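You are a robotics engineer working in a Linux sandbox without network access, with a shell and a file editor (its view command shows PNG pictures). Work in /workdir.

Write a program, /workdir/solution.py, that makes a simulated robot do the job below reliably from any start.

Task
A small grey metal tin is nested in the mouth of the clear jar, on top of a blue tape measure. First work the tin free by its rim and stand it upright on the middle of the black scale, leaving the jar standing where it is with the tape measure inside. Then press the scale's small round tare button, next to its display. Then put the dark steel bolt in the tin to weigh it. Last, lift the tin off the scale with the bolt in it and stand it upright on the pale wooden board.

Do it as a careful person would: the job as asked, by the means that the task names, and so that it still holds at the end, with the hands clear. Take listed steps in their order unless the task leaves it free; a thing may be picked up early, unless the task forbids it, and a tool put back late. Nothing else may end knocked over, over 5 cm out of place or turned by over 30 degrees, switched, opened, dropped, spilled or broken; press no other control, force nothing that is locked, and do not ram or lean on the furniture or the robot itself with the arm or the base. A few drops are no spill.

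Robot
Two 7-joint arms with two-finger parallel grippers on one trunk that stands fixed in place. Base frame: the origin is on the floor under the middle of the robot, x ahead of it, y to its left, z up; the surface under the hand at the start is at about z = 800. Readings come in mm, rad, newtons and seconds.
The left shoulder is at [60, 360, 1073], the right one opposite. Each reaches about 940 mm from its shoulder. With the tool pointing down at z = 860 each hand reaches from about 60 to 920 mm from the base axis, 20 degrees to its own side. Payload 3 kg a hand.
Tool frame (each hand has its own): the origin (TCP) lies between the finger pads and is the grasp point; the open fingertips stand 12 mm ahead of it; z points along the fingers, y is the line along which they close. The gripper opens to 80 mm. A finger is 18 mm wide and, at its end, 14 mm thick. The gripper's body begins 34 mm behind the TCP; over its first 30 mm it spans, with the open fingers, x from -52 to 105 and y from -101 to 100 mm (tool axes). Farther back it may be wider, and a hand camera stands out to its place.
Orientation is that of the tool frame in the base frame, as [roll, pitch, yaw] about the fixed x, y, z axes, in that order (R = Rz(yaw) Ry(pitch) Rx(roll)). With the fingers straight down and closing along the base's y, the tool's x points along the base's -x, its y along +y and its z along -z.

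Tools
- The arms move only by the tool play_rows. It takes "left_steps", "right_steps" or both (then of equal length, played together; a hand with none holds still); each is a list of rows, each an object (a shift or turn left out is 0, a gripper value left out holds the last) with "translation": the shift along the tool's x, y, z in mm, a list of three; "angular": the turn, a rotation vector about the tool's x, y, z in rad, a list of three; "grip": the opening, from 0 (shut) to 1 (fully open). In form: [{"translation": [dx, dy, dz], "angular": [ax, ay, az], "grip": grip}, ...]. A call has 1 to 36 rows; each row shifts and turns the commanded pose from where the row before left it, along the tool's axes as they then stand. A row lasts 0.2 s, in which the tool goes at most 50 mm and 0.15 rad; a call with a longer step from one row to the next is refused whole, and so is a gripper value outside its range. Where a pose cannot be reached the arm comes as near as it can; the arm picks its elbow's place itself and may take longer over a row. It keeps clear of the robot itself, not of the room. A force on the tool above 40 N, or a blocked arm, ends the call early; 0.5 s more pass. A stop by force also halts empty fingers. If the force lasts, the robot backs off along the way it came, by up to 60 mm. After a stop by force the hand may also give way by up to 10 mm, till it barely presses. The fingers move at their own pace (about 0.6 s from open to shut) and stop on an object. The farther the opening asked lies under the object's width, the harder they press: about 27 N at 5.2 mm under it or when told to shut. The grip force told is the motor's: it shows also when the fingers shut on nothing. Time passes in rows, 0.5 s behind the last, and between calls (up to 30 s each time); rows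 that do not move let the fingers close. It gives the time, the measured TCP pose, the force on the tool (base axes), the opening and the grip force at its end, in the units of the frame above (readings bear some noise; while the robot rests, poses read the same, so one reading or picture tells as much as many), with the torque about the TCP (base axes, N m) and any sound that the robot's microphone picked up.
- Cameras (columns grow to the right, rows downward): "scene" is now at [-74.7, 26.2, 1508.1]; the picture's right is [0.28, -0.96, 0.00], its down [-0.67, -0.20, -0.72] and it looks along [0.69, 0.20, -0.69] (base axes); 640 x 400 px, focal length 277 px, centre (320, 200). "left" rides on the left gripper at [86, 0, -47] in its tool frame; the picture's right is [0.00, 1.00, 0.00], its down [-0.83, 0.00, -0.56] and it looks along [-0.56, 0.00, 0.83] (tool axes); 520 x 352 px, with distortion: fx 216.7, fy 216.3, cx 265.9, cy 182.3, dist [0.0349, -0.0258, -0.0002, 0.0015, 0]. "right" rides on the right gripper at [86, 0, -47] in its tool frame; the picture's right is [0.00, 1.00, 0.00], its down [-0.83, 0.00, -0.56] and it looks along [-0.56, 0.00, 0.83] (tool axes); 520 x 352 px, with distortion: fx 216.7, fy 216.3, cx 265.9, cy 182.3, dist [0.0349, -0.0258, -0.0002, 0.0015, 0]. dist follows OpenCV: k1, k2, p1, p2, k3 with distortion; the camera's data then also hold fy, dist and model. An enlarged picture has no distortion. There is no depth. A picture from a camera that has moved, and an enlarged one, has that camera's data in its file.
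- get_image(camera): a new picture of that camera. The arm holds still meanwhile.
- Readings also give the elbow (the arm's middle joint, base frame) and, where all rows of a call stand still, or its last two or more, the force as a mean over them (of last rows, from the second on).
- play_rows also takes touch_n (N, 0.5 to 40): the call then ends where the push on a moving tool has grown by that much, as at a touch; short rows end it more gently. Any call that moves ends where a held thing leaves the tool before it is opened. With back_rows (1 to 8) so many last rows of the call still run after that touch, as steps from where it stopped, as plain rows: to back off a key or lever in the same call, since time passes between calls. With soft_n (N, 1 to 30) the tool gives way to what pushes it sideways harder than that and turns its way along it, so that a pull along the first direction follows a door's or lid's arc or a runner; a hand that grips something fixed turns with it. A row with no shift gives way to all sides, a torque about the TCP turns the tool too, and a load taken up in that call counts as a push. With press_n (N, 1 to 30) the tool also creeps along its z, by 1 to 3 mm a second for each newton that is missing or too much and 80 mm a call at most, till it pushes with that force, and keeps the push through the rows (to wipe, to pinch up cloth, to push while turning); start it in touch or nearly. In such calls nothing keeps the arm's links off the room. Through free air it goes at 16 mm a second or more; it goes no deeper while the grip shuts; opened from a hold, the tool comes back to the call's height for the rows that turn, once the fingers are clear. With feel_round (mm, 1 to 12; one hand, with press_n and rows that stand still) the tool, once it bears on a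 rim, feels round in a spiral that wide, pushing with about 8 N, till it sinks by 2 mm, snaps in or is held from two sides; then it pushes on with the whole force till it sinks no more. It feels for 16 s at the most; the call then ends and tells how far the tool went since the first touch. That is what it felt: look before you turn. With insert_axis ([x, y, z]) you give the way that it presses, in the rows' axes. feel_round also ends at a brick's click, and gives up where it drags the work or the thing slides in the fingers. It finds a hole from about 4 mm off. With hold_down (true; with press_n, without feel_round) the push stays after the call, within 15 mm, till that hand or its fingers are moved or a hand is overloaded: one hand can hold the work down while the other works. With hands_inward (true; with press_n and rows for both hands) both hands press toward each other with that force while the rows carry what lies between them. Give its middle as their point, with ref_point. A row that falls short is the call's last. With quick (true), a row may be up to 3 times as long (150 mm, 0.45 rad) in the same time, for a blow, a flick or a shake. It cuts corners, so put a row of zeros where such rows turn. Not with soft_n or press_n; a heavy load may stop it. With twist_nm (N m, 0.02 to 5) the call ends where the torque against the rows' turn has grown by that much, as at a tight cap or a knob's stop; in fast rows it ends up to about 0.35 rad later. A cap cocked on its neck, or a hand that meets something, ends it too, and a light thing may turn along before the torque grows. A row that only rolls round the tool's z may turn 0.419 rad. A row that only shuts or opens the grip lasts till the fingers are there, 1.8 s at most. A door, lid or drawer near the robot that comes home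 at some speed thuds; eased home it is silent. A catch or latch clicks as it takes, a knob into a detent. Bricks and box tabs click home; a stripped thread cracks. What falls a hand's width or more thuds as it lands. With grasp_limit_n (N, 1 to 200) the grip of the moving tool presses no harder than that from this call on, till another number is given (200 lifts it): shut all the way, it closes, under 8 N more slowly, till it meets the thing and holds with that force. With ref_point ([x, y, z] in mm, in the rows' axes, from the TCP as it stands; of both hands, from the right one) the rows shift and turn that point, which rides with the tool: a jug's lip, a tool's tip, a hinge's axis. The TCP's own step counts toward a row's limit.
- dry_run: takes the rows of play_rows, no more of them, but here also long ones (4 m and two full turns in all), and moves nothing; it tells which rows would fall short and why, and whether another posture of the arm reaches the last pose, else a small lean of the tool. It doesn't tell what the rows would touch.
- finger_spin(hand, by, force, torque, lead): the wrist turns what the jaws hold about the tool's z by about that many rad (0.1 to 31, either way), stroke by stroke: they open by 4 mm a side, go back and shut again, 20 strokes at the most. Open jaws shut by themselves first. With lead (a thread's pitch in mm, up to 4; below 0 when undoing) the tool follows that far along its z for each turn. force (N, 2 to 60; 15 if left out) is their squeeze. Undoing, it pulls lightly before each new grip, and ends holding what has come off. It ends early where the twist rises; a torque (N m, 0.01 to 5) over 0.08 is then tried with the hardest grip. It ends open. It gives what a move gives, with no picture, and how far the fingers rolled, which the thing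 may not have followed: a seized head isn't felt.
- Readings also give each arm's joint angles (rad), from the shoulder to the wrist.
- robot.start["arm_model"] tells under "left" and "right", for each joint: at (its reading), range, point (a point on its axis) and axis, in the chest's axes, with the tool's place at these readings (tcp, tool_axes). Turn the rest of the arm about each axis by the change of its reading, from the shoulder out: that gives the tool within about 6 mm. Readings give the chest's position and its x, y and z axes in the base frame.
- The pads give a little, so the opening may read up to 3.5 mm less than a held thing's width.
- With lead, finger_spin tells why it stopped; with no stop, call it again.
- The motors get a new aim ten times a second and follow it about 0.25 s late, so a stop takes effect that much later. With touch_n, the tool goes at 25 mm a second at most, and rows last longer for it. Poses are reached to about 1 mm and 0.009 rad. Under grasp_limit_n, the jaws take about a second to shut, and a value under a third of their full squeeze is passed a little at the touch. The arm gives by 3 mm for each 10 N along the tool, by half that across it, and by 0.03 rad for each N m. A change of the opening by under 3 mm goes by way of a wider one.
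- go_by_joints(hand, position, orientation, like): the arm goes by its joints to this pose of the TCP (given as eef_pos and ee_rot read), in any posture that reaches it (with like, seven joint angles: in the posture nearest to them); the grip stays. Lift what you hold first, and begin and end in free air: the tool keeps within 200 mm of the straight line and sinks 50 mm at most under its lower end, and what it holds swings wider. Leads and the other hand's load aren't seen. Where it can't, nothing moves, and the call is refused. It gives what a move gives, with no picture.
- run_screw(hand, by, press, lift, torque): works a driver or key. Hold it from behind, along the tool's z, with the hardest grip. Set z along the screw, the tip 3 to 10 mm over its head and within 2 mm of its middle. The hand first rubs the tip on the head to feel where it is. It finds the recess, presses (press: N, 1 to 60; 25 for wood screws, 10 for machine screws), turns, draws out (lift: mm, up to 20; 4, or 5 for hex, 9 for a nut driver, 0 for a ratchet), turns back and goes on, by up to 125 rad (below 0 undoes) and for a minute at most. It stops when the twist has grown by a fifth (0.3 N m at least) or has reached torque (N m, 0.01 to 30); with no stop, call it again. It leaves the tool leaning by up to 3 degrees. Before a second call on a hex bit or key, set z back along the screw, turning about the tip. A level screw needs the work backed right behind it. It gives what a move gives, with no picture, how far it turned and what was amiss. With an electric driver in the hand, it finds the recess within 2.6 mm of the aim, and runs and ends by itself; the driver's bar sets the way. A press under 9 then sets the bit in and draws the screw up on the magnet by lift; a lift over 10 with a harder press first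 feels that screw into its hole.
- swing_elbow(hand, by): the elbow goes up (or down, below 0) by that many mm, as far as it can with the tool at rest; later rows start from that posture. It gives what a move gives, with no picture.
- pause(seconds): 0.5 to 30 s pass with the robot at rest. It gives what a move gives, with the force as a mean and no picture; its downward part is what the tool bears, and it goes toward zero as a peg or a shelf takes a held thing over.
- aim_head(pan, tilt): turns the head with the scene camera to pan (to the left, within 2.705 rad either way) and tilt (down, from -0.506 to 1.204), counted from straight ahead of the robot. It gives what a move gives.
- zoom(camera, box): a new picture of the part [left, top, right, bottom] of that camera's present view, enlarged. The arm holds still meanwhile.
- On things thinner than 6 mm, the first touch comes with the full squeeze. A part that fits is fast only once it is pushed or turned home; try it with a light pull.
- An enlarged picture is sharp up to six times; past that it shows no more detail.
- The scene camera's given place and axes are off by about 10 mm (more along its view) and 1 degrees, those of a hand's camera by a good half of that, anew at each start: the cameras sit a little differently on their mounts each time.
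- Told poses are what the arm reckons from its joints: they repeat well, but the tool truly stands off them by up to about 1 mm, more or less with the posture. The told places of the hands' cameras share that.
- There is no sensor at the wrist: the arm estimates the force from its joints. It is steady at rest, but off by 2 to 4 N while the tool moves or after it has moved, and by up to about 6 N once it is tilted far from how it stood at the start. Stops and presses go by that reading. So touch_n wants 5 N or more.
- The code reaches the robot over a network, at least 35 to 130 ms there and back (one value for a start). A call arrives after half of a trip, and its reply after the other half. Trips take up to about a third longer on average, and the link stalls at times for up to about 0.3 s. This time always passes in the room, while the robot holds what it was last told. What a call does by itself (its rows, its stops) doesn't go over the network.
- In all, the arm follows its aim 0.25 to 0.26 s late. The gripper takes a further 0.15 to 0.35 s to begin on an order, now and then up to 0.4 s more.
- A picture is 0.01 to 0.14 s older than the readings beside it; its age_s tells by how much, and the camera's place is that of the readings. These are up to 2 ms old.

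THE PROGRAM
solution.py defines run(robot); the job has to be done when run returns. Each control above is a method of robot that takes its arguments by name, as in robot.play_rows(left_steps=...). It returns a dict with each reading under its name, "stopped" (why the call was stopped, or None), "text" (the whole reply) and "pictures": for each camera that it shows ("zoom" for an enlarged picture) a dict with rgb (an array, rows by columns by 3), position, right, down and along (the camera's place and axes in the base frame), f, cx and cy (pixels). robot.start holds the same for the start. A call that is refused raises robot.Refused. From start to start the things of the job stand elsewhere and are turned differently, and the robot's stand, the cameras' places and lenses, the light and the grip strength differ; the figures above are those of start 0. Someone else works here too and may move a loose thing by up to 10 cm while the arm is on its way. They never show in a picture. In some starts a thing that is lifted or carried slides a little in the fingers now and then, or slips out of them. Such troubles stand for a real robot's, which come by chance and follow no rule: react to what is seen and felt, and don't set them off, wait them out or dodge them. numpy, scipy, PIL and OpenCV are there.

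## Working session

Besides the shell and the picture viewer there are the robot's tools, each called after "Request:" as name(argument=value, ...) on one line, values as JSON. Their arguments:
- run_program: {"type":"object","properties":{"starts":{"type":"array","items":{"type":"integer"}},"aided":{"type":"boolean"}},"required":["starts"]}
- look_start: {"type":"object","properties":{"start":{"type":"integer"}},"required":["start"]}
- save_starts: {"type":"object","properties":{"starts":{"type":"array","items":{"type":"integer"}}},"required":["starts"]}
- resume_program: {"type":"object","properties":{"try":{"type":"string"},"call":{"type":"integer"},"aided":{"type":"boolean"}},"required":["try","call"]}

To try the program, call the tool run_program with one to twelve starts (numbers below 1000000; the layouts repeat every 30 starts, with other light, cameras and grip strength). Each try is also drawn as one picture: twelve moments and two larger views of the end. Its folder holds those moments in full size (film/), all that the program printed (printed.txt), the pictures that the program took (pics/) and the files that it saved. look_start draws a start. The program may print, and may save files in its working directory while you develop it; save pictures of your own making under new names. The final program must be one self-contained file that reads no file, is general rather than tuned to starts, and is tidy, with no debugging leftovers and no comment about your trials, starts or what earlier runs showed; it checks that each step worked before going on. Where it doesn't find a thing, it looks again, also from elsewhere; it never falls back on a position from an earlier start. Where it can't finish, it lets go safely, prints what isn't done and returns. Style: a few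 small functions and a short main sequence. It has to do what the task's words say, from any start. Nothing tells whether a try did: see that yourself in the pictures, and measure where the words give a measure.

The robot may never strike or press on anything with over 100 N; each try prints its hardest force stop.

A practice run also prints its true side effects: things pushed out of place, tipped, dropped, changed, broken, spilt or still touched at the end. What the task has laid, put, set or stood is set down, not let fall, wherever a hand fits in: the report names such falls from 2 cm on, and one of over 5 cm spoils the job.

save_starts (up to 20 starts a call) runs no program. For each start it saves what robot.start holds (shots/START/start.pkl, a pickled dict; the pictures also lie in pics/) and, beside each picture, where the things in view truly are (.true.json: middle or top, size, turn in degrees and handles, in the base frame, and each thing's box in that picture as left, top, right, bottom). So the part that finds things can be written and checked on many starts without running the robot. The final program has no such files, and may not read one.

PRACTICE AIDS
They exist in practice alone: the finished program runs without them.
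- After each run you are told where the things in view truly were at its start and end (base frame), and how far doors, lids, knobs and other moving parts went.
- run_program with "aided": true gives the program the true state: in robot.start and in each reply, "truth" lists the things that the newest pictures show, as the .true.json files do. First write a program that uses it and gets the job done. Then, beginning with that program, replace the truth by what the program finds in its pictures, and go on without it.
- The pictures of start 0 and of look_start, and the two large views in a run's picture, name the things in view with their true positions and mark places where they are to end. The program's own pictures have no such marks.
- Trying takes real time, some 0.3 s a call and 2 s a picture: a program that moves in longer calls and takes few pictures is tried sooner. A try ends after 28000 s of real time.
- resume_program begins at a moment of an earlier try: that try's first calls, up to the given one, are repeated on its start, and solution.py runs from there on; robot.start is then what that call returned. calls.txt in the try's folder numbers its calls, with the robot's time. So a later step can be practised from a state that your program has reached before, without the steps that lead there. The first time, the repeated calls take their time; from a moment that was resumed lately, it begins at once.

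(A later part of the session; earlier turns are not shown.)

View /workdir/viz/m.png

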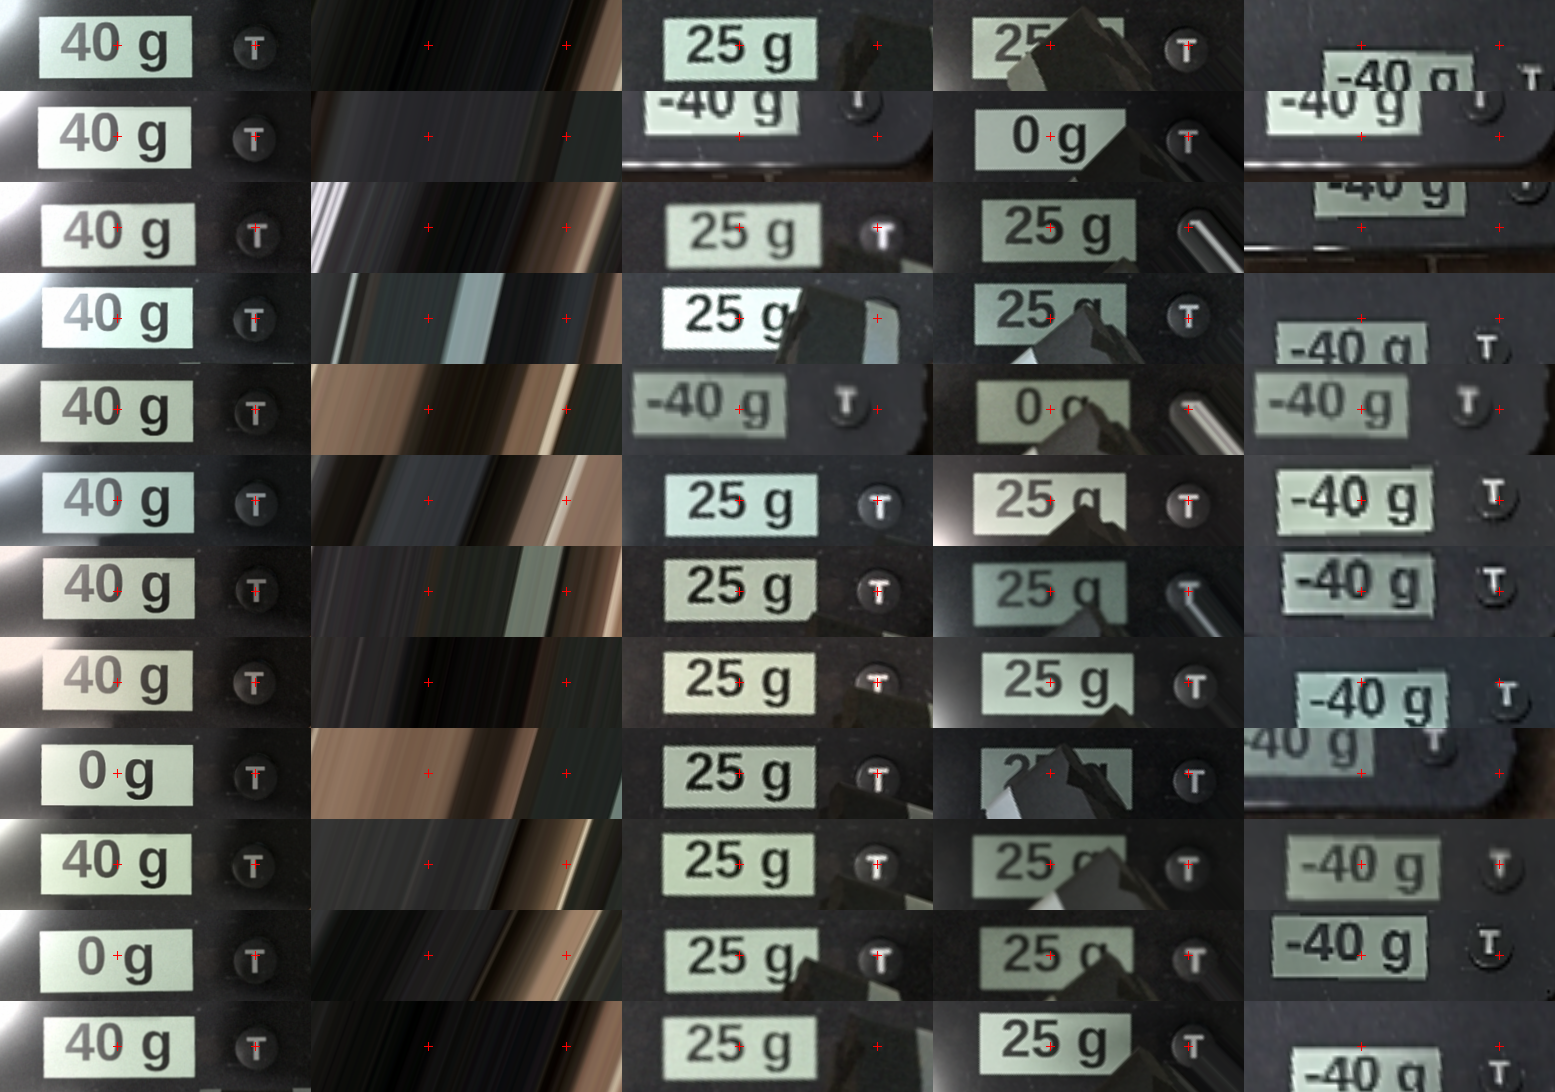

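Create /workdir/dev/core.py:
```python
"""Tin from the jar onto the scale, tare, bolt into the tin, tin onto the board.

The left hand takes the bolt up first and waits with it beside the scale, because its
forearm cannot pass over the tin once that stands there. The right hand does the rest.
Lengths are in mm, angles in degrees, places in the base frame.
"""
import itertools
from collections import namedtuple

import cv2
import numpy as np
from scipy.optimize import least_squares
from scipy.spatial.transform import Rotation as Rot

UP = np.array([0., 0., 1.])
TABLE = 800.
AHEAD = np.array([720., 0., TABLE])            # middle of the space that both hands reach
TIP = np.array([-7.5, 0., 11.5])               # the fingertips' low edge when the tool leans
TIN_RADIUS, TIN_HEIGHT = 36.5, 70.
JAR_RADIUS, JAR_TOP = 54., TABLE + 120
SCALE_TOP, BOARD_TOP, BUTTON_HEIGHT = TABLE + 18, TABLE + 15, 3.
PAN, PANEL, BUTTON_ASIDE = 18., -86., -55.     # along the scale from its middle, and across it

Spot = namedtuple('Spot', 'p yaw score')
Rim = namedtuple('Rim', 'p axis score')
Shape = namedtuple('Shape', 'boxes margin sigma contrast feature step turn')
Block = namedtuple('Block', 'top yaw size radius')


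class Unfinished(Exception):
    """A step could not be done."""


# ---------------------------------------------------------------------------- geometry

def flat(yaw):
    return np.array([np.cos(np.radians(yaw)), np.sin(np.radians(yaw)), 0.])


def level(p, z):
    return np.array([p[0], p[1], z], float)


def apart(P, q):
    return np.linalg.norm((P - q)[..., :2], axis=-1)


def skew(a, b):
    """The angle between two lines."""
    return abs((a - b + 90) % 180 - 90)


def tool(heading, lean):
    """Fingers down, the camera's side towards `heading`, the fingers leaning that way."""
    return Rot.from_euler('ZY', [heading, -lean], degrees=True).as_matrix() @ np.diag([1., -1., -1.])


def circle(n):
    return np.array([flat(a) for a in np.arange(n) * 360 / n])


def grid(centre, half, step, yaw=0.):
    """Points of a level patch; the first index runs along `yaw`, the second to its left."""
    a, b = (np.arange(-round(h / step), round(h / step) + 1) * step for h in np.broadcast_to(half, 2))
    return np.asarray(centre, float) + a[:, None, None] * flat(yaw) + b[None, :, None] * flat(yaw + 90)


def outside(block, P):
    """How far the points lie beside a block, seen from above (not over 0 when above it)."""
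    over = abs((P - block.top) @ np.c_[flat(block.yaw), flat(block.yaw + 90)]) - np.divide(block.size, 2)
    return np.linalg.norm(np.maximum(over, 0), axis=-1) + np.minimum(over.max(-1), 0) - block.radius


def lift_needed(balls, blocks, margin):
    """How far the balls (x, y, z, radius) must rise to keep `margin` off all the blocks."""
    lift = 0.
    for block in blocks:
        room = (balls[:, 3] + margin) ** 2 - np.maximum(outside(block, balls[:, :3]), 0) ** 2
        lift = np.max((block.top[2] + np.sqrt(abs(room)) - balls[:, 2])[room > 0], initial=lift)
    return lift


# ---------------------------------------------------------------------------- pictures

def blur(image, sigma):
    return cv2.GaussianBlur(image, None, sigma)


def correlate(image, kernel):
    return cv2.filter2D(image.astype(float), -1, kernel.astype(float), borderType=cv2.BORDER_CONSTANT)


class View:
    """An enlarged picture of what lies within `reach` of `aim`; `hidden` are solids in front of it."""

    def __init__(self, picture, aim, reach, mount=np.zeros(6), hidden=()):
        self.picture, self.aim, self.reach = picture, aim, reach
        self.correct(mount)
        free = np.ones(picture['rgb'].shape[:2], np.uint8)
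        for solid in hidden:
            cv2.fillConvexPoly(free, cv2.convexHull(self.project(solid).astype(np.int32)), 0)
        self.free = cv2.erode(free, np.ones((3, 3), np.uint8), iterations=int(picture['f'] / 30))

    def correct(self, mount):
        """Shift and turn the told camera, in its own axes."""
        axes = Rot.from_matrix(np.array([self.picture[k] for k in ('right', 'down', 'along')]).T)
        self.p = self.picture['position'] + axes.apply(mount[:3])
        self.R = (axes * Rot.from_rotvec(mount[3:])).as_matrix()

    def project(self, P):
        d, c = (P - self.p) @ self.R, self.picture
        return d[..., :2] / np.maximum(d[..., 2:], 1) * c['f'] + [c['cx'] - 0.5, c['cy'] - 0.5]

    def sample(self, P):
        """The log colours (red, green, blue) at a patch of points, and which of them are in sight."""
        uv = self.project(P).astype(np.float32)
        spacing = np.median(np.linalg.norm(np.diff(uv, axis=1), axis=2))
        rgb = blur(self.picture['rgb'].astype(np.float32), np.clip(0.4 * spacing, 0.3, 4))
        rgb = cv2.remap(rgb, uv, None, cv2.INTER_LINEAR, borderMode=cv2.BORDER_REPLICATE)
        return np.moveaxis(np.log(rgb + 8), -1, 0), cv2.remap(self.free, uv, None, cv2.INTER_NEAREST) > 0


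def lightness(r, g, b):
    return (r + g + b) / 3


def coolness(r, g, b):
    return b - r


def paleness(r, g, b):
    return 2.25 * g - r - b


def steeliness(r, g, b):
    return b - r - 0.2 * np.maximum(g - blur(g, 8), 0)


def bare(rgb, seen):
    """Where the table's own brown shows."""
    red = blur(rgb[0] - rgb[1], 2)
    usual, least = np.percentile(red[seen], [70, 5])
    return seen & (abs(red - usual) < max(0.45 * (usual - least), 0.07))


# Boxes are (middle along the shape, length, width).
SCALE = Shape([(0, 220, 170)], 25, 75, 0.12, coolness, 4, 4)
BOARD = Shape([(0, 240, 140)], 25, 75, 0.12, paleness, 4, 4)
DISPLAY = Shape([(0, 25, 61)], 4, 12, 0.3, lightness, 1.5, 3)
LETTER = Shape([(0, 10, 2), (4, 2, 8)], 3, 4, 0.3, lightness, 0.6, 5)
BOLT = Shape([(0, 50, 7.5), (22, 6, 15)], 10, 10, 0.15, steeliness, 1.8, 10)
BOLT_ON_BLACK = BOLT._replace(feature=lightness)


def match(view, shape, centre, reach, step, yaws, allowed=None):
    """The best place and turn of a flat shape within `reach` of `centre`, at its height."""
    size = max(np.hypot(abs(at) + long / 2, wide / 2) for at, long, wide in shape.boxes) + shape.margin
    P = grid(centre, reach + size, step)
    rgb, seen = view.sample(P)
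    F, sigma = shape.feature(*rgb), shape.sigma / step
    F = np.tanh((F - blur(F * seen, sigma) / (blur(seen * 1., sigma) + 1e-6)) / shape.contrast) * seen
    inside = (abs(P - centre).max(2) <= reach + 1e-6) & (allowed(P) if allowed else True)
    best = Spot(centre, 0., 0.)
    for yaw in yaws:
        Q = grid([0, 0, 0], size, step)
        out = np.min([outside(Block(at * flat(yaw), yaw, sides, 0), Q) for at, *sides in shape.boxes], 0)
        band, T = abs(out) < shape.margin, np.clip(0.5 - out / step, 0, 1)
        T = (T - T[band].mean()) * band
        score = inside * correlate(F, T) / np.sqrt(correlate(F * F + 0.02, band) * (T * T).sum())
        if score.max() > best.score:
            best = Spot(P[np.unravel_index(score.argmax(), score.shape)], yaw, score.max())
    return best


def find(view, shape, centre, reach, yaws=None, allowed=None):
    """A coarse match over all turns (or the given ones), then a fine one."""
    if yaws is None:
        yaws = np.arange(0, 180 * len(shape.boxes), shape.turn)
    rough = match(view, shape, centre, reach, shape.step, yaws, allowed)
    if not rough.score:
        return rough
    return match(view, shape, rough.p, 2 * shape.step, shape.step / 3, rough.yaw + np.linspace(-1, 1, 11) * shape.turn)


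def find_board(view):
    return find(view, BOARD, level(view.aim, BOARD_TOP), view.reach)


def find_scale(view):
    """The scale, with its yaw pointing away from its display."""
    body = find(view, SCALE, level(view.aim, SCALE_TOP), view.reach)
    shown = {yaw: find(view, DISPLAY, body.p + PANEL * flat(yaw), 18, [yaw]).score for yaw in (body.yaw, body.yaw + 180)}
    yaw = max(shown, key=shown.get)
    return Spot(body.p, yaw, min(body.score, shown[yaw] + 0.1))


def find_display(view, scale):
    return find(view, DISPLAY, scale.p + PANEL * flat(scale.yaw), 25, [scale.yaw])


def find_button(view, scale):
    """The tare button, by its letter beside the display."""
    display = find_display(view, scale)
    beside = display.p + BUTTON_ASIDE * flat(display.yaw + 90) + BUTTON_HEIGHT * UP
    letter = find(view, LETTER, beside, 8, [display.yaw])
    return letter._replace(score=min(letter.score, display.score))


def read_zero(view, scale):
    """Whether the display shows a lone zero before its unit; None where it cannot be read."""
    display = find_display(view, scale)
    rgb, seen = view.sample(grid(display.p, (7, 27), 0.5, display.yaw))
    if display.score < 0.55 or not seen.all():
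        return None
    light = lightness(*rgb)
    ink = (cv2.morphologyEx(light, cv2.MORPH_CLOSE, np.ones((1, 21))) - light).max(0)
    columns = np.flatnonzero(ink > max(0.12, 0.2 * ink.max()))
    span = np.ptp(columns) * 0.5 if len(columns) else 0
    return span < 36 if span > 24 else None


def spot_rim(views, step=2.):
    """The level circle of the tin's size that the views agree on best."""
    a, b, _ = np.moveaxis(grid([0, 0, 0], TIN_RADIUS + 4, step), -1, 0)
    ring = np.exp(-((np.hypot(a, b) - TIN_RADIUS) / 2) ** 2)
    ring = ring / ring.sum() * np.exp(2j * np.arctan2(b, a)) / len(views)
    best = Rim(views[-1].aim, UP, 0.)
    for z in np.arange(TABLE + TIN_HEIGHT, JAR_TOP + TIN_HEIGHT / 2, 5):
        P, score = grid(level(views[-1].aim, z), views[-1].reach + TIN_RADIUS, step), 0
        for view in views:
            rgb, seen = view.sample(P)
            da, db = np.gradient(lightness(*rgb))
            edges = seen * (da + 1j * db) ** 2 / (da ** 2 + db ** 2 + 0.04 ** 2)
            score += correlate(edges.real, ring.real) + correlate(edges.imag, ring.imag)
        if score.max() > best.score:
            best = Rim(P[np.unravel_index(score.argmax(), score.shape)], UP, score.max())
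    return best


def trace_rim(view, centre, frame, window):
    """Points of the rim's thin bright edge near a circle, and how many were looked for."""
    radii = TIN_RADIUS + np.arange(-window - 1.25, window + 1.3, 0.25)
    P = centre + (circle(120) @ frame.T)[:, None] * radii[:, None]
    rgb, seen = view.sample(P)
    light = cv2.blur(lightness(*rgb), (3, 1))
    sides = np.array([light[:, :-10], light[:, 10:]])
    ridge = light[:, 5:-5] - 0.75 * sides.max(0) - 0.25 * sides.min(0)
    good = seen.all(1) & (ridge.max(1) > 0.04)
    return P[good, ridge.argmax(1)[good] + 5], max(seen.all(1).sum(), 60)


def fit_rim(views, rough):
    """The rim's centre and axis; the score is the share of it that fits, in the worst view."""
    def frame(x):
        return Rot.from_rotvec([x[3], x[4], 0]).as_matrix()

    def misses(x, view, marks):
        eye, rays = (view.p - x[:3]) @ frame(x), (marks - view.p) @ frame(x)
        return np.linalg.norm(eye - rays * eye[2] / rays[:, 2:], axis=1) - TIN_RADIUS

    x = np.r_[rough.p, 0, 0]
    for window in (6, 3, 1.5):
        traces = [(view, *trace_rim(view, x[:3], frame(x), window)) for view in views]
        for slack in (window / 4, 0.4):
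            x = least_squares(lambda x: np.concatenate([misses(x, v, m) for v, m, _ in traces] + [3 * x[3:]]),
                              x, loss='cauchy', f_scale=slack, x_scale=[1, 1, 1, .03, .03]).x
    return Rim(x[:3], frame(x)[:, 2], min((abs(misses(x, v, m)) < 0.8).sum() / n for v, m, n in traces))


def find_tin(view):
    return fit_rim([view], spot_rim([view]))


def free_spot(view, near):
    """A bare place on the table close to `near`."""
    P = grid(near, 180, 4)
    room = 4 * cv2.distanceTransform(bare(*view.sample(P)).astype(np.uint8), cv2.DIST_L2, 3)
    worth = np.where(apart(P, near) < 60, np.minimum(room, 90) - 0.3 * apart(P, near), -np.inf)
    return P[np.unravel_index(worth.argmax(), worth.shape)]


def tie_points(views, blocks, search, step=2., half=14):
    """Patches of the table's grain found in two views: both views, both places, how sharply it fits."""
    P = grid(views[-1].aim, 330, step)
    low = np.all([outside(block, P) > 25 for block in blocks], 0)
    maps = []
    for view in views:
        rgb, seen = view.sample(P)
        maps.append((blur(lightness(*rgb), 1) - blur(lightness(*rgb), 5), seen, low & bare(rgb, seen)))
    wide = half + search
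    for a, b in itertools.combinations(range(len(views)), 2):
        for i, j in itertools.product(range(wide, len(P) - wide, 16), repeat=2):
            patch, field = (np.s_[i - r:i + r + 1, j - r:j + r + 1] for r in (half, wide))
            if not (maps[a][2][patch].all() and maps[b][1][field].all()):
                continue
            score = cv2.matchTemplate(maps[b][0][field], maps[a][0][patch], cv2.TM_CCOEFF_NORMED)
            k, l = np.unravel_index(score.argmax(), score.shape)
            if score.max() > 0.7 and 0 < min(k, l) and max(k, l) < 2 * search:
                fine = [(u - w) / min(2 * (u - 2 * v + w), -1e-9) for u, v, w in (score[k - 1:k + 2, l], score[k, l - 1:l + 2])]
                sharp = np.cov(np.reshape(np.gradient(maps[a][0][patch]), (2, -1)))
                yield (a, b), (P[i, j], P[i, j] + step * np.r_[np.add((k, l), fine) - search, 0]), sharp / np.trace(sharp)


def fit_mount(views, blocks):
    """How a hand's camera really sits, from lining up the table's grain between its views."""
    def cameras(mount):
        for view in views:
            view.correct(mount)
        return np.array([v.p for v in views])[pairs], np.array([v.R for v in views])[pairs]

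    def gaps(mount):
        eyes, axes = cameras(mount)
        d, heights = np.einsum('nkij,nkj->nki', axes, rays), eyes[..., 2:] - TABLE
        hits = (eyes - d * heights / d[..., 2:])[..., :2]
        gap = (hits[:, 0] - hits[:, 1]) * 350 / heights.mean(1)
        return np.r_[np.einsum('nij,nj->ni', sharp, gap).ravel(), mount / [6, 6, 12, .012, .012, .012]]

    mount = np.zeros(6)
    for search in (14, 4):
        ties = list(tie_points(views, blocks, search))
        if len(ties) < 30:
            return None
        pairs, places, sharp = map(np.array, zip(*ties))
        eyes, axes = cameras(mount)
        rays = np.einsum('nki,nkij->nkj', places - eyes, axes)
        for slack in (3, 1, 0.5):
            mount = least_squares(gaps, mount, loss='cauchy', f_scale=slack, x_scale=[1, 1, 1, .003, .003, .003]).x
        cameras(mount)
    return mount


def seek(what, views, finder, enough=0.6):
    """The first convincing find; further views are only taken when needed."""
    for view in views:
        found = finder(view)
        if found.score >= enough:
            return found
    raise Unfinished(f'the {what} is nowhere to be seen')


# ---------------------------------------------------------------------------- arms

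# The hand as balls (x, y, z, radius) in the tool's frame: body, back, camera, flange.
HAND = np.array([(0, y, -55, 28) for y in range(-80, 81, 20)] + [(-40, 0, -65, 25), (50, 0, -70, 25), (92, 0, -58, 28)]
                + [(0, 0, z, 50) for z in (-140, -180, -220)], float)


class Arm:
    def __init__(self, robot, name, blocks):
        self.robot, self.name, self.blocks = robot, name, blocks
        self.side = 1 if name == 'left' else -1
        self.shoulder = np.array([60., 360. * self.side, 1073.])
        self.mount, self.load = np.zeros(6), np.zeros((0, 4))
        self.read(robot.start)
        self.lens = robot.start['pictures'][name]
        camera = View(self.lens, AHEAD, 0)
        self.eye, self.eye_axes = (camera.p - self.p) @ self.R, self.R.T @ camera.R

    def read(self, reply):
        self.p = np.array(reply[self.name + '_eef_pos'], float)
        self.R = Rot.from_euler('xyz', reply[self.name + '_ee_rot']).as_matrix()
        self.width = reply[self.name + '_grip_width']
        return reply

    def bearing(self, p):
        return np.degrees(np.arctan2(*(p - self.shoulder)[1::-1]))

    def heading(self, R):
        """The tool's heading, counted the way round that the wrist can turn."""
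        start = -75 * self.side
        return (np.degrees(np.arctan2(R[1, 1], R[0, 1])) + 90 - start) % 360 + start

    def between(self, start, end, step, turn=0.13):
        """Poses on the straight way from one pose (left out) to another."""
        (p0, R0), (p1, R1) = start, end
        spin = np.radians(self.heading(R1) - self.heading(R0)) * UP
        rest = Rot.from_matrix(R0.T @ Rot.from_rotvec(-spin).as_matrix() @ R1).as_rotvec()
        n = int(max(np.linalg.norm(p1 - p0) / step, (np.linalg.norm(spin) + np.linalg.norm(rest)) / turn)) + 1
        return [(p0 + (p1 - p0) * t, Rot.from_rotvec(spin * t).as_matrix() @ R0 @ Rot.from_rotvec(rest * t).as_matrix())
                for t in np.arange(1, n + 1) / n]

    def rows(self, way, step, turn=0.14):
        poses = [(self.p, self.R)]
        for pose in way:
            poses += self.between(poses[-1], pose, step, turn)
        return [{'translation': ((q - p) @ R).tolist(), 'angular': Rot.from_matrix(R.T @ S).as_rotvec().tolist()}
                for (p, R), (q, S) in zip(poses, poses[1:])]

    def play(self, rows, **options):
        """Play the rows; False if something stopped them."""
        for k in range(0, len(rows), 36):
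            if self.read(self.robot.play_rows(**{self.name + '_steps': rows[k:k + 36]}, **options))['stopped']:
                return False
        return True

    def go(self, p, R=None, step=15, **options):
        return self.play(self.rows([(p, self.R if R is None else R)], step), **options)

    def grip(self, width):
        self.play([{'grip': min(width / 80, 1)}])

    def wait(self, seconds):
        self.read(self.robot.pause(seconds=seconds))

    def feel(self, p, force, expected):
        """Creep towards p till a touch. One that comes above the expected height has to come twice."""
        while True:
            before = self.p
            if self.go(p, step=1.6, touch_n=force):
                return False
            if self.p[2] < expected + 2 or np.linalg.norm(self.p - before) < 2.5:
                return True

    def balls(self, p, R, width):
        """Fingers, hand, load and (last) the wrist at a pose."""
        fingers = [(0, s * (width / 2 + y), z, r) for s in (1, -1) for y, z, r in ((7, 3, 10), (13, -24, 15))]
        own = np.r_[fingers, HAND, self.load]
        flange = p - 207 * R[:, 2]
        back = self.shoulder + 250 * UP - flange
        back -= R[:, 2] * (back @ R[:, 2])
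        return np.r_[np.c_[p + own[:, :3] @ R.T, own[:, 3]], [[*flange + 88 * back / np.linalg.norm(back), 95]]]

    def travel(self, p, R, width=None, low=False):
        """Up, across and down, clear of all that is known; if `low`, no higher than that takes."""
        z = p[2] if low else max(p[2], self.p[2])
        way = [(level(self.p, z), self.R)]
        way += self.between(way[0], (level(p, z), R), 24 if low else 44)
        lifts = [lift_needed(self.balls(q, S, max(self.width, width or 0)), self.blocks(), 28) for q, S in way]
        way = [(q + UP * max(lifts[max(k - 1, 0):k + 2]), S) for k, (q, S) in enumerate(way)] + [(p, R)]
        rows = self.rows(way, 25 if low else 45)
        if width is not None:
            rows[-1]['grip'] = width / 80
        return self.play(rows)

    def choose(self, what, options, width, blocks):
        """The first of the poses that is in reach and clear of the blocks, by a wide margin if there is one."""
        for margin in (14, 4):
            for p, R in options:
                balls = self.balls(p, R, width)
                if np.linalg.norm(balls[-1, :3] - self.shoulder) > 714 or lift_needed(balls, blocks, margin) > 0:
                    continue
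                rows = self.rows([(level(p, max(p[2], self.p[2])), R), (p, R)], 200, 0.6)
                if 'every row is in reach' in self.robot.dry_run(**{self.name + '_steps': rows})['text']:
                    return p, R
        raise Unfinished(f'there is no clear way to {what}')

    def look(self, aim, half):
        """An enlarged picture of what lies within `half` of `aim`, from where the hand is."""
        d, lens = ((aim - self.p) @ self.R - self.eye) @ self.eye_axes, self.lens
        size = np.array(lens['rgb'].shape[1::-1], float)
        span = size / 2 * min(1, 2 * lens['f'] * half / d[2] / size[1])
        middle = np.clip(d[:2] / d[2] * lens['f'] + [lens['cx'], lens['cy']], span, size - span)
        reply = self.robot.zoom(camera=self.name, box=[*(middle - span).tolist(), *(middle + span).tolist()])
        fingers = [np.array([(x, s * (self.width / 2 + y), z) for x in (-10, 10) for y, z in
                             ((0, 12), (14, 12), (26, -24), (26, -36), (0, -36))]) for s in (1, -1)]
        load = [self.load[:, :3] + 10 * (self.load[:, :3] - self.load[:, :3].mean(0)) / TIN_RADIUS] if len(self.load) > 1 else []
        return View(reply['pictures']['zoom'], aim, 1.3 * half, self.mount, [self.p + s @ self.R.T for s in fingers + load])

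    def view(self, aim, distance, half, lean=34, heading=None, width=80):
        """Take the camera over `aim` and look; at the usual lean it looks straight down."""
        R = tool(self.bearing(aim) if heading is None else heading, lean)
        self.travel(aim - R @ (self.eye + distance * self.eye_axes[:, 2]), R, width)
        return self.look(aim, half)

    def lookouts(self, aim, distance, half):
        """Views of a place from above, then from aside, then views of the rest of the table."""
        yield self.view(aim, distance, half)
        yield self.view(level(aim, TABLE), 400, 200, lean=18)
        for x, y in itertools.product((-90, 130), (-100, 150, 400)):
            yield self.view(AHEAD + [x, y * self.side, 0], 400, 200)

    def calibrate(self):
        """Look at the table from several sides to learn how the camera sits; gives those views."""
        own, views = AHEAD + [0, 260 * self.side, 0], []
        views.append(self.look(own, 400))
        for lean, distance in ((20, 350), (10, 430)):
            views.append(self.view(own, distance, 250, lean, 180 - 90 * self.side))
            views.append(self.view(AHEAD + [40, 110 * self.side, 0], 750 - distance / 1., 210))
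            mount = fit_mount(views, self.blocks())
            if mount is not None:
                self.mount = mount
                return views
        raise Unfinished(f'the {self.name} camera cannot make out the table')

    def let_go(self, expected=TABLE, width=24):
        """Lower what is held till it stands, open, and rise."""
        self.feel(level(self.p, TABLE), 6, expected)
        self.grip(width)
        self.load = self.load[:0]
        self.go(self.p + 50 * UP)

    def park(self):
        self.travel(np.array([480., 420. * self.side, 1120.]), tool(180 - 90 * self.side, 0))


# ---------------------------------------------------------------------------- the job

class Job:
    def __init__(self, robot):
        self.robot = robot
        self.scale = self.board = self.jar = self.tin = self.waiting = None
        self.left, self.right = Arm(robot, 'left', self.blocks), Arm(robot, 'right', self.blocks)
        self.bolt_lean = 35

    def blocks(self, above=TABLE, tin=True):
        """What is known to stand on the table and to rise over a height."""
        known = [Block(s.p, s.yaw, shape.boxes[0][1:], 0) for s, shape in ((self.scale, SCALE), (self.board, BOARD)) if s]
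        if self.jar is not None:
            known.append(Block(level(self.jar, JAR_TOP), 0, (0, 0), JAR_RADIUS))
        if self.tin and tin:
            known.append(Block(self.tin.p + 4 * UP, 0, (0, 0), TIN_RADIUS + 3))
        return [block for block in known if block.top[2] > above]

    def ground(self, p):
        """The height of the table, scale or board at a place."""
        return max([block.top[2] for block in self.blocks() if not block.radius and outside(block, p) < 0], default=TABLE)

    def head_views(self):
        for pan in (0., 0.3, -0.3):
            self.robot.aim_head(pan=pan, tilt=0.72)
            picture = self.robot.zoom(camera='scene', box=[190, 120, 450, 282])['pictures']['zoom']
            yield View(picture, AHEAD + [0, 800 * pan, 0], 450)

    def survey(self):
        """Find the scale, the board and the tin, and learn how the right camera sits."""
        first, second = itertools.tee(self.head_views())
        self.scale = seek('scale', itertools.chain(first, self.left.lookouts(AHEAD, 420, 250)), find_scale)
        self.board = seek('board', itertools.chain(second, self.right.lookouts(AHEAD, 420, 250)), find_board)
        self.see_tin(spot_rim(self.right.calibrate()[-2:]).p)
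        self.right.park()

    def see_tin(self, near):
        views = []
        self.tin = seek('tin', (views.append(v) or v for v in self.right.lookouts(near, 200, 95)), find_tin)
        if self.tin.p[2] > JAR_TOP:
            self.jar = self.tin.p
        return views[-1]

    def see_scale(self):
        self.scale = seek('scale', self.right.lookouts(self.scale.p, 320, 150), find_scale)
        return self.scale.p + PAN * flat(self.scale.yaw)

    def see_board(self):
        self.board = seek('board', self.right.lookouts(self.board.p, 330, 170), find_board)
        return self.board.p

    # -- the bolt

    def find_bolt(self, view, wrong=()):
        """The bolt on the table or the board, or else on the scale."""
        scale, _, *round_things = self.blocks()

        def clear(P):
            return np.all([outside(b, P) > 3 for b in round_things] + [apart(P, p) > 25 for p in wrong], 0)

        def on_pan(P):
            return clear(P) & (outside(scale, P) < 0) & (abs((P - scale.top) @ flat(scale.yaw)) < 78)

        found = find(view, BOLT, level(view.aim, TABLE + 5), view.reach, None, lambda P: clear(P) & (outside(scale, P) > 0))
        if found.score < 0.68:
            found = max(found, find(view, BOLT_ON_BLACK, level(view.aim, SCALE_TOP + 5), view.reach, None, on_pan), key=lambda s: s.score)
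        return found

    def plan_bolt(self, bolt):
        """A pose that pinches the bolt just short of its middle, as squarely as reach and room allow."""
        arm, ground = self.left, self.ground(bolt.p)
        bearing = arm.bearing(bolt.p)
        square = bearing + (bolt.yaw - bearing + 70) % 180 - 70
        headings = [h for h in (square, *bearing + np.arange(-24, 65, 4)) if -25 < h - bearing < 65]
        options = []
        for heading, lean in sorted(itertools.product(headings, (35, 25)), key=lambda o: skew(o[0], bolt.yaw) - o[1] / 5):
            R, short = tool(heading, lean), 8 if skew(heading, bolt.yaw) < 12 else 0
            options.append((level(bolt.p, ground) - short * flat(heading) - R @ TIP, R))
        return arm.choose('the bolt', options, 40, self.blocks(ground + 1))

    def pinch_bolt(self, p, R, square):
        """Close on the bolt. If it lies askew, that only turns it. True if it is held as planned."""
        arm = self.left
        arm.grip(30 if square else 56)
        arm.go(p + 25 * UP, R)
        if arm.feel(p - 5 * UP, 5, p[2] + 1) and arm.p[2] < p[2] + 4.5:
            arm.go(level(p, arm.p[2] + 2), R)
            arm.grip(0)
            if square and 4 < arm.width < 10:
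                return True
            arm.grip(arm.width + 22)
        arm.go(p + 110 * UP, R)
        return False

    def fetch_bolt(self, views):
        """Pick the bolt up, looking once more from just above it each time."""
        arm, wrong = self.left, []
        bolt = seek('bolt', views, self.find_bolt, 0.68)
        for _ in range(8):
            p, R = self.plan_bolt(bolt)
            arm.travel(p + 110 * UP, R, 60)
            seen = self.find_bolt(arm.look(bolt.p, 70))
            if seen.score < 0.62:
                wrong.append(bolt.p)
                bolt = seek('bolt', arm.lookouts(bolt.p, 380, 180), lambda v: self.find_bolt(v, wrong), 0.68)
                continue
            moved, bolt = apart(seen.p, bolt.p) > 12 or skew(seen.yaw, bolt.yaw) > 10, seen
            if not moved:
                p, R = self.plan_bolt(bolt)
                if self.pinch_bolt(p, R, skew(arm.heading(R), bolt.yaw) < 12):
                    arm.load, self.bolt_lean = np.array([[0., 0., 8., 30.]]), np.degrees(np.arccos(-R[2, 2]))
                    return
        raise Unfinished('the bolt cannot be gripped')

    def carry_bolt(self, p, lean):
        """Carry the bolt low to a place; if it slips out, pick it up again."""
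        arm = self.left
        for _ in range(4):
            arm.wait(0.5)
            if arm.width > 3:
                arm.travel(p, tool(arm.bearing(p) + 70, lean), low=True)
            if arm.width > 3:
                return
            arm.load = arm.load[:0]
            self.fetch_bolt(arm.lookouts(level(arm.p, TABLE), 350, 160))
        raise Unfinished('the bolt keeps slipping out')

    def take_bolt(self):
        """Pick the bolt up and wait with it low over bare table, out of the right arm's way."""
        views = self.left.calibrate()
        self.waiting = free_spot(views[1], level(self.scale.p, TABLE) + [0, 290, 0]) + 50 * UP
        self.fetch_bolt(itertools.chain(views[-1:], self.left.lookouts(views[-1].aim, 340, 150)))
        self.carry_bolt(self.waiting, 15)

    def lower_bolt(self):
        """Reach into the tin with the bolt's far end hanging low, and let go; False if it doesn't go in."""
        arm = self.left
        for _ in range(3):
            self.carry_bolt(self.tin.p + 90 * UP, 10)
            seen = find_tin(arm.look(self.tin.p, 110))
            if seen.score < 0.5:
                return False
            moved, self.tin = apart(seen.p, self.tin.p) > 15, seen
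            if not moved:
                break
        R = tool(arm.bearing(seen.p) + 70, self.bolt_lean - 45)
        p = seen.p + 20 * R[:, 2]
        arm.go(p + 75 * UP, R)
        arm.feel(p, 6, p[2] + 4)
        inside = arm.p[2] < p[2] + 8 and arm.width > 3
        if inside:
            arm.grip(arm.width + 6)
            arm.load = arm.load[:0]
        arm.go(p + 80 * UP, step=10)
        return inside

    def weigh_bolt(self):
        """Put the bolt into the tin and see the scale take it."""
        arm = self.left
        for _ in range(4):
            if self.lower_bolt():
                arm.wait(2)
                if not self.reads_zero(arm):
                    return arm.park()
            elif arm.width > 3:
                self.carry_bolt(self.waiting, self.bolt_lean)
                arm.let_go()
                self.tin = seek('tin', arm.lookouts(self.tin.p, 200, 95), find_tin)
            self.fetch_bolt(arm.lookouts(level(arm.p, TABLE), 380, 200))
        raise Unfinished('the bolt does not go into the tin')

    # -- the tin

    def pinch_tin(self, first_view):
        """Pinch the tin's wall at its rim. Gives the rim's centre in the tool's frame, and the lean."""
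        arm = self.right

        def plan(tin, axis):
            upright = Rot.align_vectors([axis], [UP])[0].as_matrix()
            depth = 8 if tin.p[2] > JAR_TOP else 13
            turned = [upright @ tool(arm.bearing(tin.p) + turn, 26) for turn in (0, -20, 20, -40, -60)]
            options = [(tin.p + side * TIN_RADIUS * R[:, 1] - depth * axis, R) for side in (1, -1) for R in turned]
            return arm.choose('the tin', options, 40, [b for b in self.blocks(tin=False) if outside(b, tin.p) > 0])

        p, R = plan(self.tin, UP)
        arm.travel(p + 55 * UP, R, 40)
        seen = fit_rim([first_view, arm.look(self.tin.p, 65)], self.tin)
        if seen.score < 0.4:
            return False
        self.tin, axis = None, seen.axis if seen.axis[2] < np.cos(np.radians(4)) else UP
        p, R = plan(seen, axis)
        arm.go(p + 32 * axis, R)
        if not arm.feel(p, 7, p[2]) or np.linalg.norm(arm.p - p) < 3:
            arm.grip(0)
            if 2.5 < arm.width < 7:
                ring = 28 * circle(10) @ Rot.align_vectors([axis], [UP])[0].as_matrix().T
                solid = np.r_[ring - 9 * axis, ring - (TIN_HEIGHT - 9) * axis] + seen.p - arm.p
                arm.load = np.c_[solid @ arm.R, np.full(len(solid), 9)]
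                arm.go(arm.p + 25 * axis, step=6)
                return True
            arm.grip(24)
        arm.go(arm.p + 50 * UP)
        self.tin = seen
        return False

    def stand_tin(self, goal, support, shape):
        """Carry the held tin low to the goal and stand it there, if its support still lies as it did."""
        arm = self.right
        foot = arm.load[len(arm.load) // 2:, :3].mean(0)
        turned = [tool(arm.bearing(goal) + turn, 26) for turn in (0, -20, 20, -40, -60)]
        p, R = arm.choose('stand the tin', [(goal + 9 * UP - R @ foot, R) for R in turned], 24, self.blocks(SCALE_TOP + 1))
        if arm.width > 0.8:
            arm.travel(p + 30 * UP, R, low=True)
        if arm.width > 0.8:
            view = arm.look(support.p, 250)
            print('support', find(view, shape, support.p, 4, [support.yaw]), find(view, shape, support.p, 120))
            arm.let_go(p[2])
        arm.load = arm.load[:0]
        return arm.p + arm.R @ foot

    def move_tin(self, see_goal, name, shape):
        """Stand the tin on a goal, till it is seen standing upright there."""
        near = self.tin.p
        for _ in range(6):
            goal = see_goal()
            view = self.see_tin(near)
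            near, height = self.tin.p, self.tin.p[2] - goal[2]
            if apart(near, goal) < 12 and abs(height - TIN_HEIGHT) < 8:
                return
            if self.pinch_tin(view):
                foot = self.stand_tin(goal, getattr(self, name), shape)
                near = level(foot, self.ground(foot) + TIN_HEIGHT)
                self.tin = Rim(near, UP, 0)
        raise Unfinished(f'the tin does not stand on the {name}')

    # -- the scale

    def reads_zero(self, arm):
        panel = self.scale.p + PANEL * flat(self.scale.yaw)
        for lean, distance in ((30, 260), (12, 260), (40, 330)):
            zero = read_zero(arm.view(panel, distance, 60, lean), self.scale)
            if zero is not None:
                return zero
        raise Unfinished('the display cannot be read')

    def tare(self):
        """Press the button with shut fingers till the display shows zero."""
        arm = self.right
        for force in (6, 7, 9, 11):
            button = self.scale.p + PANEL * flat(self.scale.yaw) + BUTTON_ASIDE * flat(self.scale.yaw + 90) + BUTTON_HEIGHT * UP
            turned = [tool(arm.bearing(button) + turn, 25) for turn in (-40, -20, -60, 0, 20)]
            p, R = arm.choose('the button', [(button - R @ TIP, R) for R in turned], 0, self.blocks(SCALE_TOP + 1))
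            arm.travel(p + 90 * UP, R, 0)
            seen = find_button(arm.look(button + 25 * flat(self.scale.yaw + 90), 60), self.scale)
            if seen.score < 0.5:
                self.move_tin(self.see_scale, 'scale', SCALE)
                continue
            p = seen.p - R @ TIP
            arm.go(p + 12 * UP, R)
            arm.feel(p - 8 * UP, force, p[2] + 1)
            arm.go(p + 90 * UP, R)
            arm.wait(1.5)
            if self.reads_zero(arm):
                return arm.park()
        raise Unfinished('the scale does not tare')

    def withdraw(self):
        """Set down whatever is still held and take both hands clear."""
        for arm in (self.right, self.left):
            if len(arm.load):
                arm.let_go()
            if arm.p[0] > 500:
                arm.park()


def run(robot):
    job = Job(robot)
    steps = [('finding the things', job.survey),
             ('picking up the bolt', job.take_bolt),
             ('standing the tin on the scale', lambda: job.move_tin(job.see_scale, 'scale', SCALE)),
             ('taring the scale', job.tare),
             ('weighing the bolt in the tin', job.weigh_bolt),
             ('standing the tin on the board', lambda: job.move_tin(job.see_board, 'board', BOARD))]
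    try:
        while steps:
            steps[0][1]()
            steps.pop(0)
        print('Done.')
    except (Unfinished, robot.Refused) as why:
        print(f"Not done: {', '.join(name for name, _ in steps)} ({why}).")
    job.withdraw()
```

```text
New file created successfully at /workdir/dev/core.py
```

```bash
cd /workdir; cat > dev/off.py <<'E'
# offline helpers for the pkl data of batch 009 against core.py
import sys,glob,pickle,time; sys.path.insert(0,'/workdir/dev')
from core import *
np.set_printoptions(precision=2,suppress=True,linewidth=200)
FIX=pickle.load(open('/workdir/dev/fix009.pkl','rb'))
def L(s,tag,aim,reach,k=0):
    f=sorted(glob.glob(f'/workdir/runs/009_start{s}/*{tag}.pkl'))[k]; d=pickle.load(open(f,'rb')); hid=[]
    if d['pose'] is not None:
        p,R=d['pose']; w=d['w']
        hid=[p+np.array([(x, s_ * (w / 2 + y), z) for x in (-10, 10) for y, z in ((0, 12), (14, 12), (26, -24), (26, -36), (0, -36))])@R.T for s_ in (1, -1)]
    T=d['truth']
    if callable(aim): aim=aim(T)
    v=View(d['pic'],np.array(aim,float),reach,FIX[s,d['cam']] if d['cam']!='scene' else np.zeros(6),hid); v.T=T; return v
def top(T):
    t=T['small tin']; return np.array(t['centre'])+[0,0,35]+(np.array([0,4.3,0]) if t['tilt']>4 else 0)
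E
cat > dev/t7.py <<'E'
from off import *
for s in range(1,13):
    sc=np.array(L(s,'scaleA',[0,0,0],0).T['kitchen scale']['centre'])+[0,0,9]; S=Spot(sc,0,1)
    H=L(s,'scenez',AHEAD,450); a=find_scale(H); b=find_scale(L(s,'scaleA',sc,190))
    v=L(s,'scaleB',sc,0); bt=find_button(v,S)
    print(s,'head',(a.p-sc)[:2],round(a.yaw),round(a.score,2),'hand',(b.p-sc)[:2],round(b.yaw,1),round(b.score,2),'btn',(bt.p-sc-[-86,-55,0])[:2],round(bt.score,2),round(find_display(v,S).score,2),
      'zero',[read_zero(x,y) for x,y in ((H,a),(v,S),(L(s,'scaleC',sc,0),S),(L(s,'scaleA',sc,0),S),(L(s,'end',sc,0),a))])
    out=[]
    for pre in 'ab':
        A=L(s,pre+'_tinA',top,120); t=time.time(); r=find_tin(A); t=time.time()-t; f=fit_rim([A,L(s,pre+'_tinC',top,0)],r)
        out+=[r.p-top(A.T),round(r.score,2),f.p-top(A.T),f.axis[:2],round(f.score,2),'|']
    for tag in ('scaleA','boltE'):
        try: A=L(s,tag,top,140); r=find_tin(A); out+=[r.p-top(A.T),round(r.score,2)]
        except IndexError: pass
    print('    ',*out,round(t,1))
E
python3 dev/t7.py | sed 's/np.True_/T/g;s/np.False_/F/g'
```

```text
1 head [-19.33 -16.67] -1 0.92 hand [-1.33  0.  ] 180.8 0.46 btn [-0.6  0.2] 0.7 0.9 zero [T, F, F, None, F]
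     [-1.19  1.77 -0.97] 0.98 [-1.2   1.85 -0.11] [-0.01  0.11] 0.8 | [-0.62  1.17  0.05] 1.0 [-0.85  1.13  0.65] [-0.01 -0.01] 0.9 | [0.18 0.24 1.36] 1.0 [1.05 0.81 2.25] 0.96 0.2
2 head [12.    7.33] 1 0.91 hand [0. 0.] 0.8 0.67 btn [-0.3  0.9] 0.66 0.91 zero [T, F, F, None, F]
     [-1.63  0.08 -1.97] 1.0 [-2.18  1.67 -1.36] [-0.03  0.15] 0.92 | [-1.77  1.08 -0.96] 0.99 [-2.15  0.16 -0.63] [-0.02 -0.01] 0.85 | [0.12 0.27 2.77] 1.0 0.2
3 head [ 16.67 -12.  ] 1 0.92 hand [-2.67 -1.33] 180.8 0.52 btn [-2.22 -0.3 ] 0.75 0.88 zero [T, F, None, None, F]
     [-0.71  0.15  4.52] 1.0 [-0.41 -0.09  3.06] [0.03 0.16] 0.72 | [ 0.11 -1.44  4.23] 1.0 [ 0.4  -1.58  3.68] [-0. -0.] 0.97 | [-1.79 -0.35  2.6 ] 1.0 [ 1.11 -0.03  2.64] 0.95 0.2
4 head [-16.67   4.  ] 0 0.94 hand [-1.33 -1.33] 180.0 0.49 btn [-0.18  0.4 ] 0.74 0.83 zero [T, None, None, None, F]
     [ 1.98 -0.97  0.22] 0.92 [1.83 0.9  1.  ] [-0.01  0.11] 0.85 | [2.65 0.61 1.24] 1.0 [2.19 0.77 1.71] [-0.01 -0.01] 0.91 | [-0.45  0.17  0.09] 1.0 [0.29 0.43 0.35] 0.92 0.2
5 head [-0.67 10.67] -1 0.93 hand [ 0.   -1.33] 0.0 0.8 btn [-1.   0.4] 0.73 0.94 zero [T, F, F, None, F]
     [-0.84 -0.86 -0.57] 0.92 [-1.37  0.83  0.13] [-0.02  0.11] 0.86 | [-0.93  0.03  0.64] 0.99 [-0.96 -0.02  1.41] [-0.02 -0.01] 0.96 | [-0.15  0.61  2.24] 1.0 0.2
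6 head [0.67 3.33] 1 0.87 hand [-2.67 -1.33] 0.0 0.83 btn [-1.  -0.5] 0.6 0.92 zero [T, F, F, F, F]
     [-1.34  0.99  1.35] 0.93 [-0.98  0.28  0.27] [0.02 0.05] 0.51 | [-1.56 -0.38  2.15] 1.0 [-1.26 -0.19  2.  ] [-0.    0.05] 0.54 | [-1.14 -0.1   0.3 ] 1.0 [0.31 0.55 0.7 ] 0.94 0.1
7 head [0.   1.33] 0 0.93 hand [ 0.   -1.33] 0.0 0.84 btn [ 1.9 -0.8] 0.68 0.93 zero [T, F, F, F, F]
     [-0.25  0.91  0.4 ] 0.97 [-0.83  2.57  0.92] [-0.04  0.12] 0.78 | [-0.61  2.49  1.85] 1.0 [-0.89  2.45  1.85] [-0.02  0.02] 0.8 | [1.13 0.   0.82] 1.0 [3.21 1.49 0.68] 0.93 0.2
8 head [-10.  -6.] 1 0.93 hand [-1.33  0.  ] -0.8 0.77 btn [0.1 0.4] 0.55 0.84 zero [T, F, F, None, F]
     [-1.14 -2.97 -1.28] 0.94 [-1.79 -1.22 -0.33] [-0.02  0.12] 0.96 | [-0.07 -2.5  -0.02] 0.98 [-0.36 -2.85  0.66] [-0.01 -0.02] 0.87 | [ 0.4  -0.34 -0.74] 1.0 [-0.46 -0.4  -0.21] 0.95 0.2
9 head [10.   26.67] 1 0.9 hand [-1.33 -1.33] 0.0 0.75 btn [-1.  -0.1] 0.71 0.93 zero [T, F, T, None, F]
     [-3.13 -2.61 -1.56] 0.94 [-2.97 -1.03 -1.05] [0.01 0.13] 0.83 | [-1.87 -2.21 -0.36] 1.0 [-1.62 -2.29 -0.06] [0.02 0.01] 0.79 | [-0.26  0.25  0.97] 1.0 [0.59 1.23 1.31] 0.94 0.1
10 head [-3.33 -2.67] -1 0.92 hand [-1.33  0.  ] 0.0 0.77 btn [0. 1.] 0.73 0.93 zero [T, F, F, None, F]
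     [-0.56 -0.23  0.22] 1.0 [-0.94  1.14  0.98] [-0.02  0.09] 0.73 | [0.18 0.68 1.86] 1.0 [-0.08  0.64  1.97] [ 0.01 -0.03] 0.75 | [0.12 1.08 0.3 ] 1.0 [-0.04  1.08  0.19] 0.95 0.2
11 head [2.67 4.67] -1 0.91 hand [-1.33  0.  ] 180.8 0.5 btn [-1.72  0.2 ] 0.72 0.9 zero [T, F, T, None, F]
     [-0.73 -3.25  0.2 ] 1.0 [-1.22 -1.5   0.74] [-0.02  0.14] 0.8 | [-0.48 -1.77  0.87] 0.98 [-0.51 -2.34  1.03] [0.02 0.  ] 0.97 | [-0.7   1.08  2.22] 1.0 [-0.16  1.13  1.94] 0.94 0.2
12 head [-17.33  -3.33] -1 0.91 hand [-1.33 -1.33] 180.8 0.53 btn [ 0.2 -0.5] 0.71 0.9 zero [T, None, None, None, F]
     [ 1.06 -3.17 -1.03] 1.0 [ 0.6  -1.45 -0.58] [-0.01  0.16] 0.91 | [ 1.29 -1.67  0.4 ] 1.0 [ 1.54 -1.76  0.48] [0. 0.] 0.88 | [-0.04  0.2   0.56] 1.0 [0.41 0.36 1.07] 0.94 0.2
```

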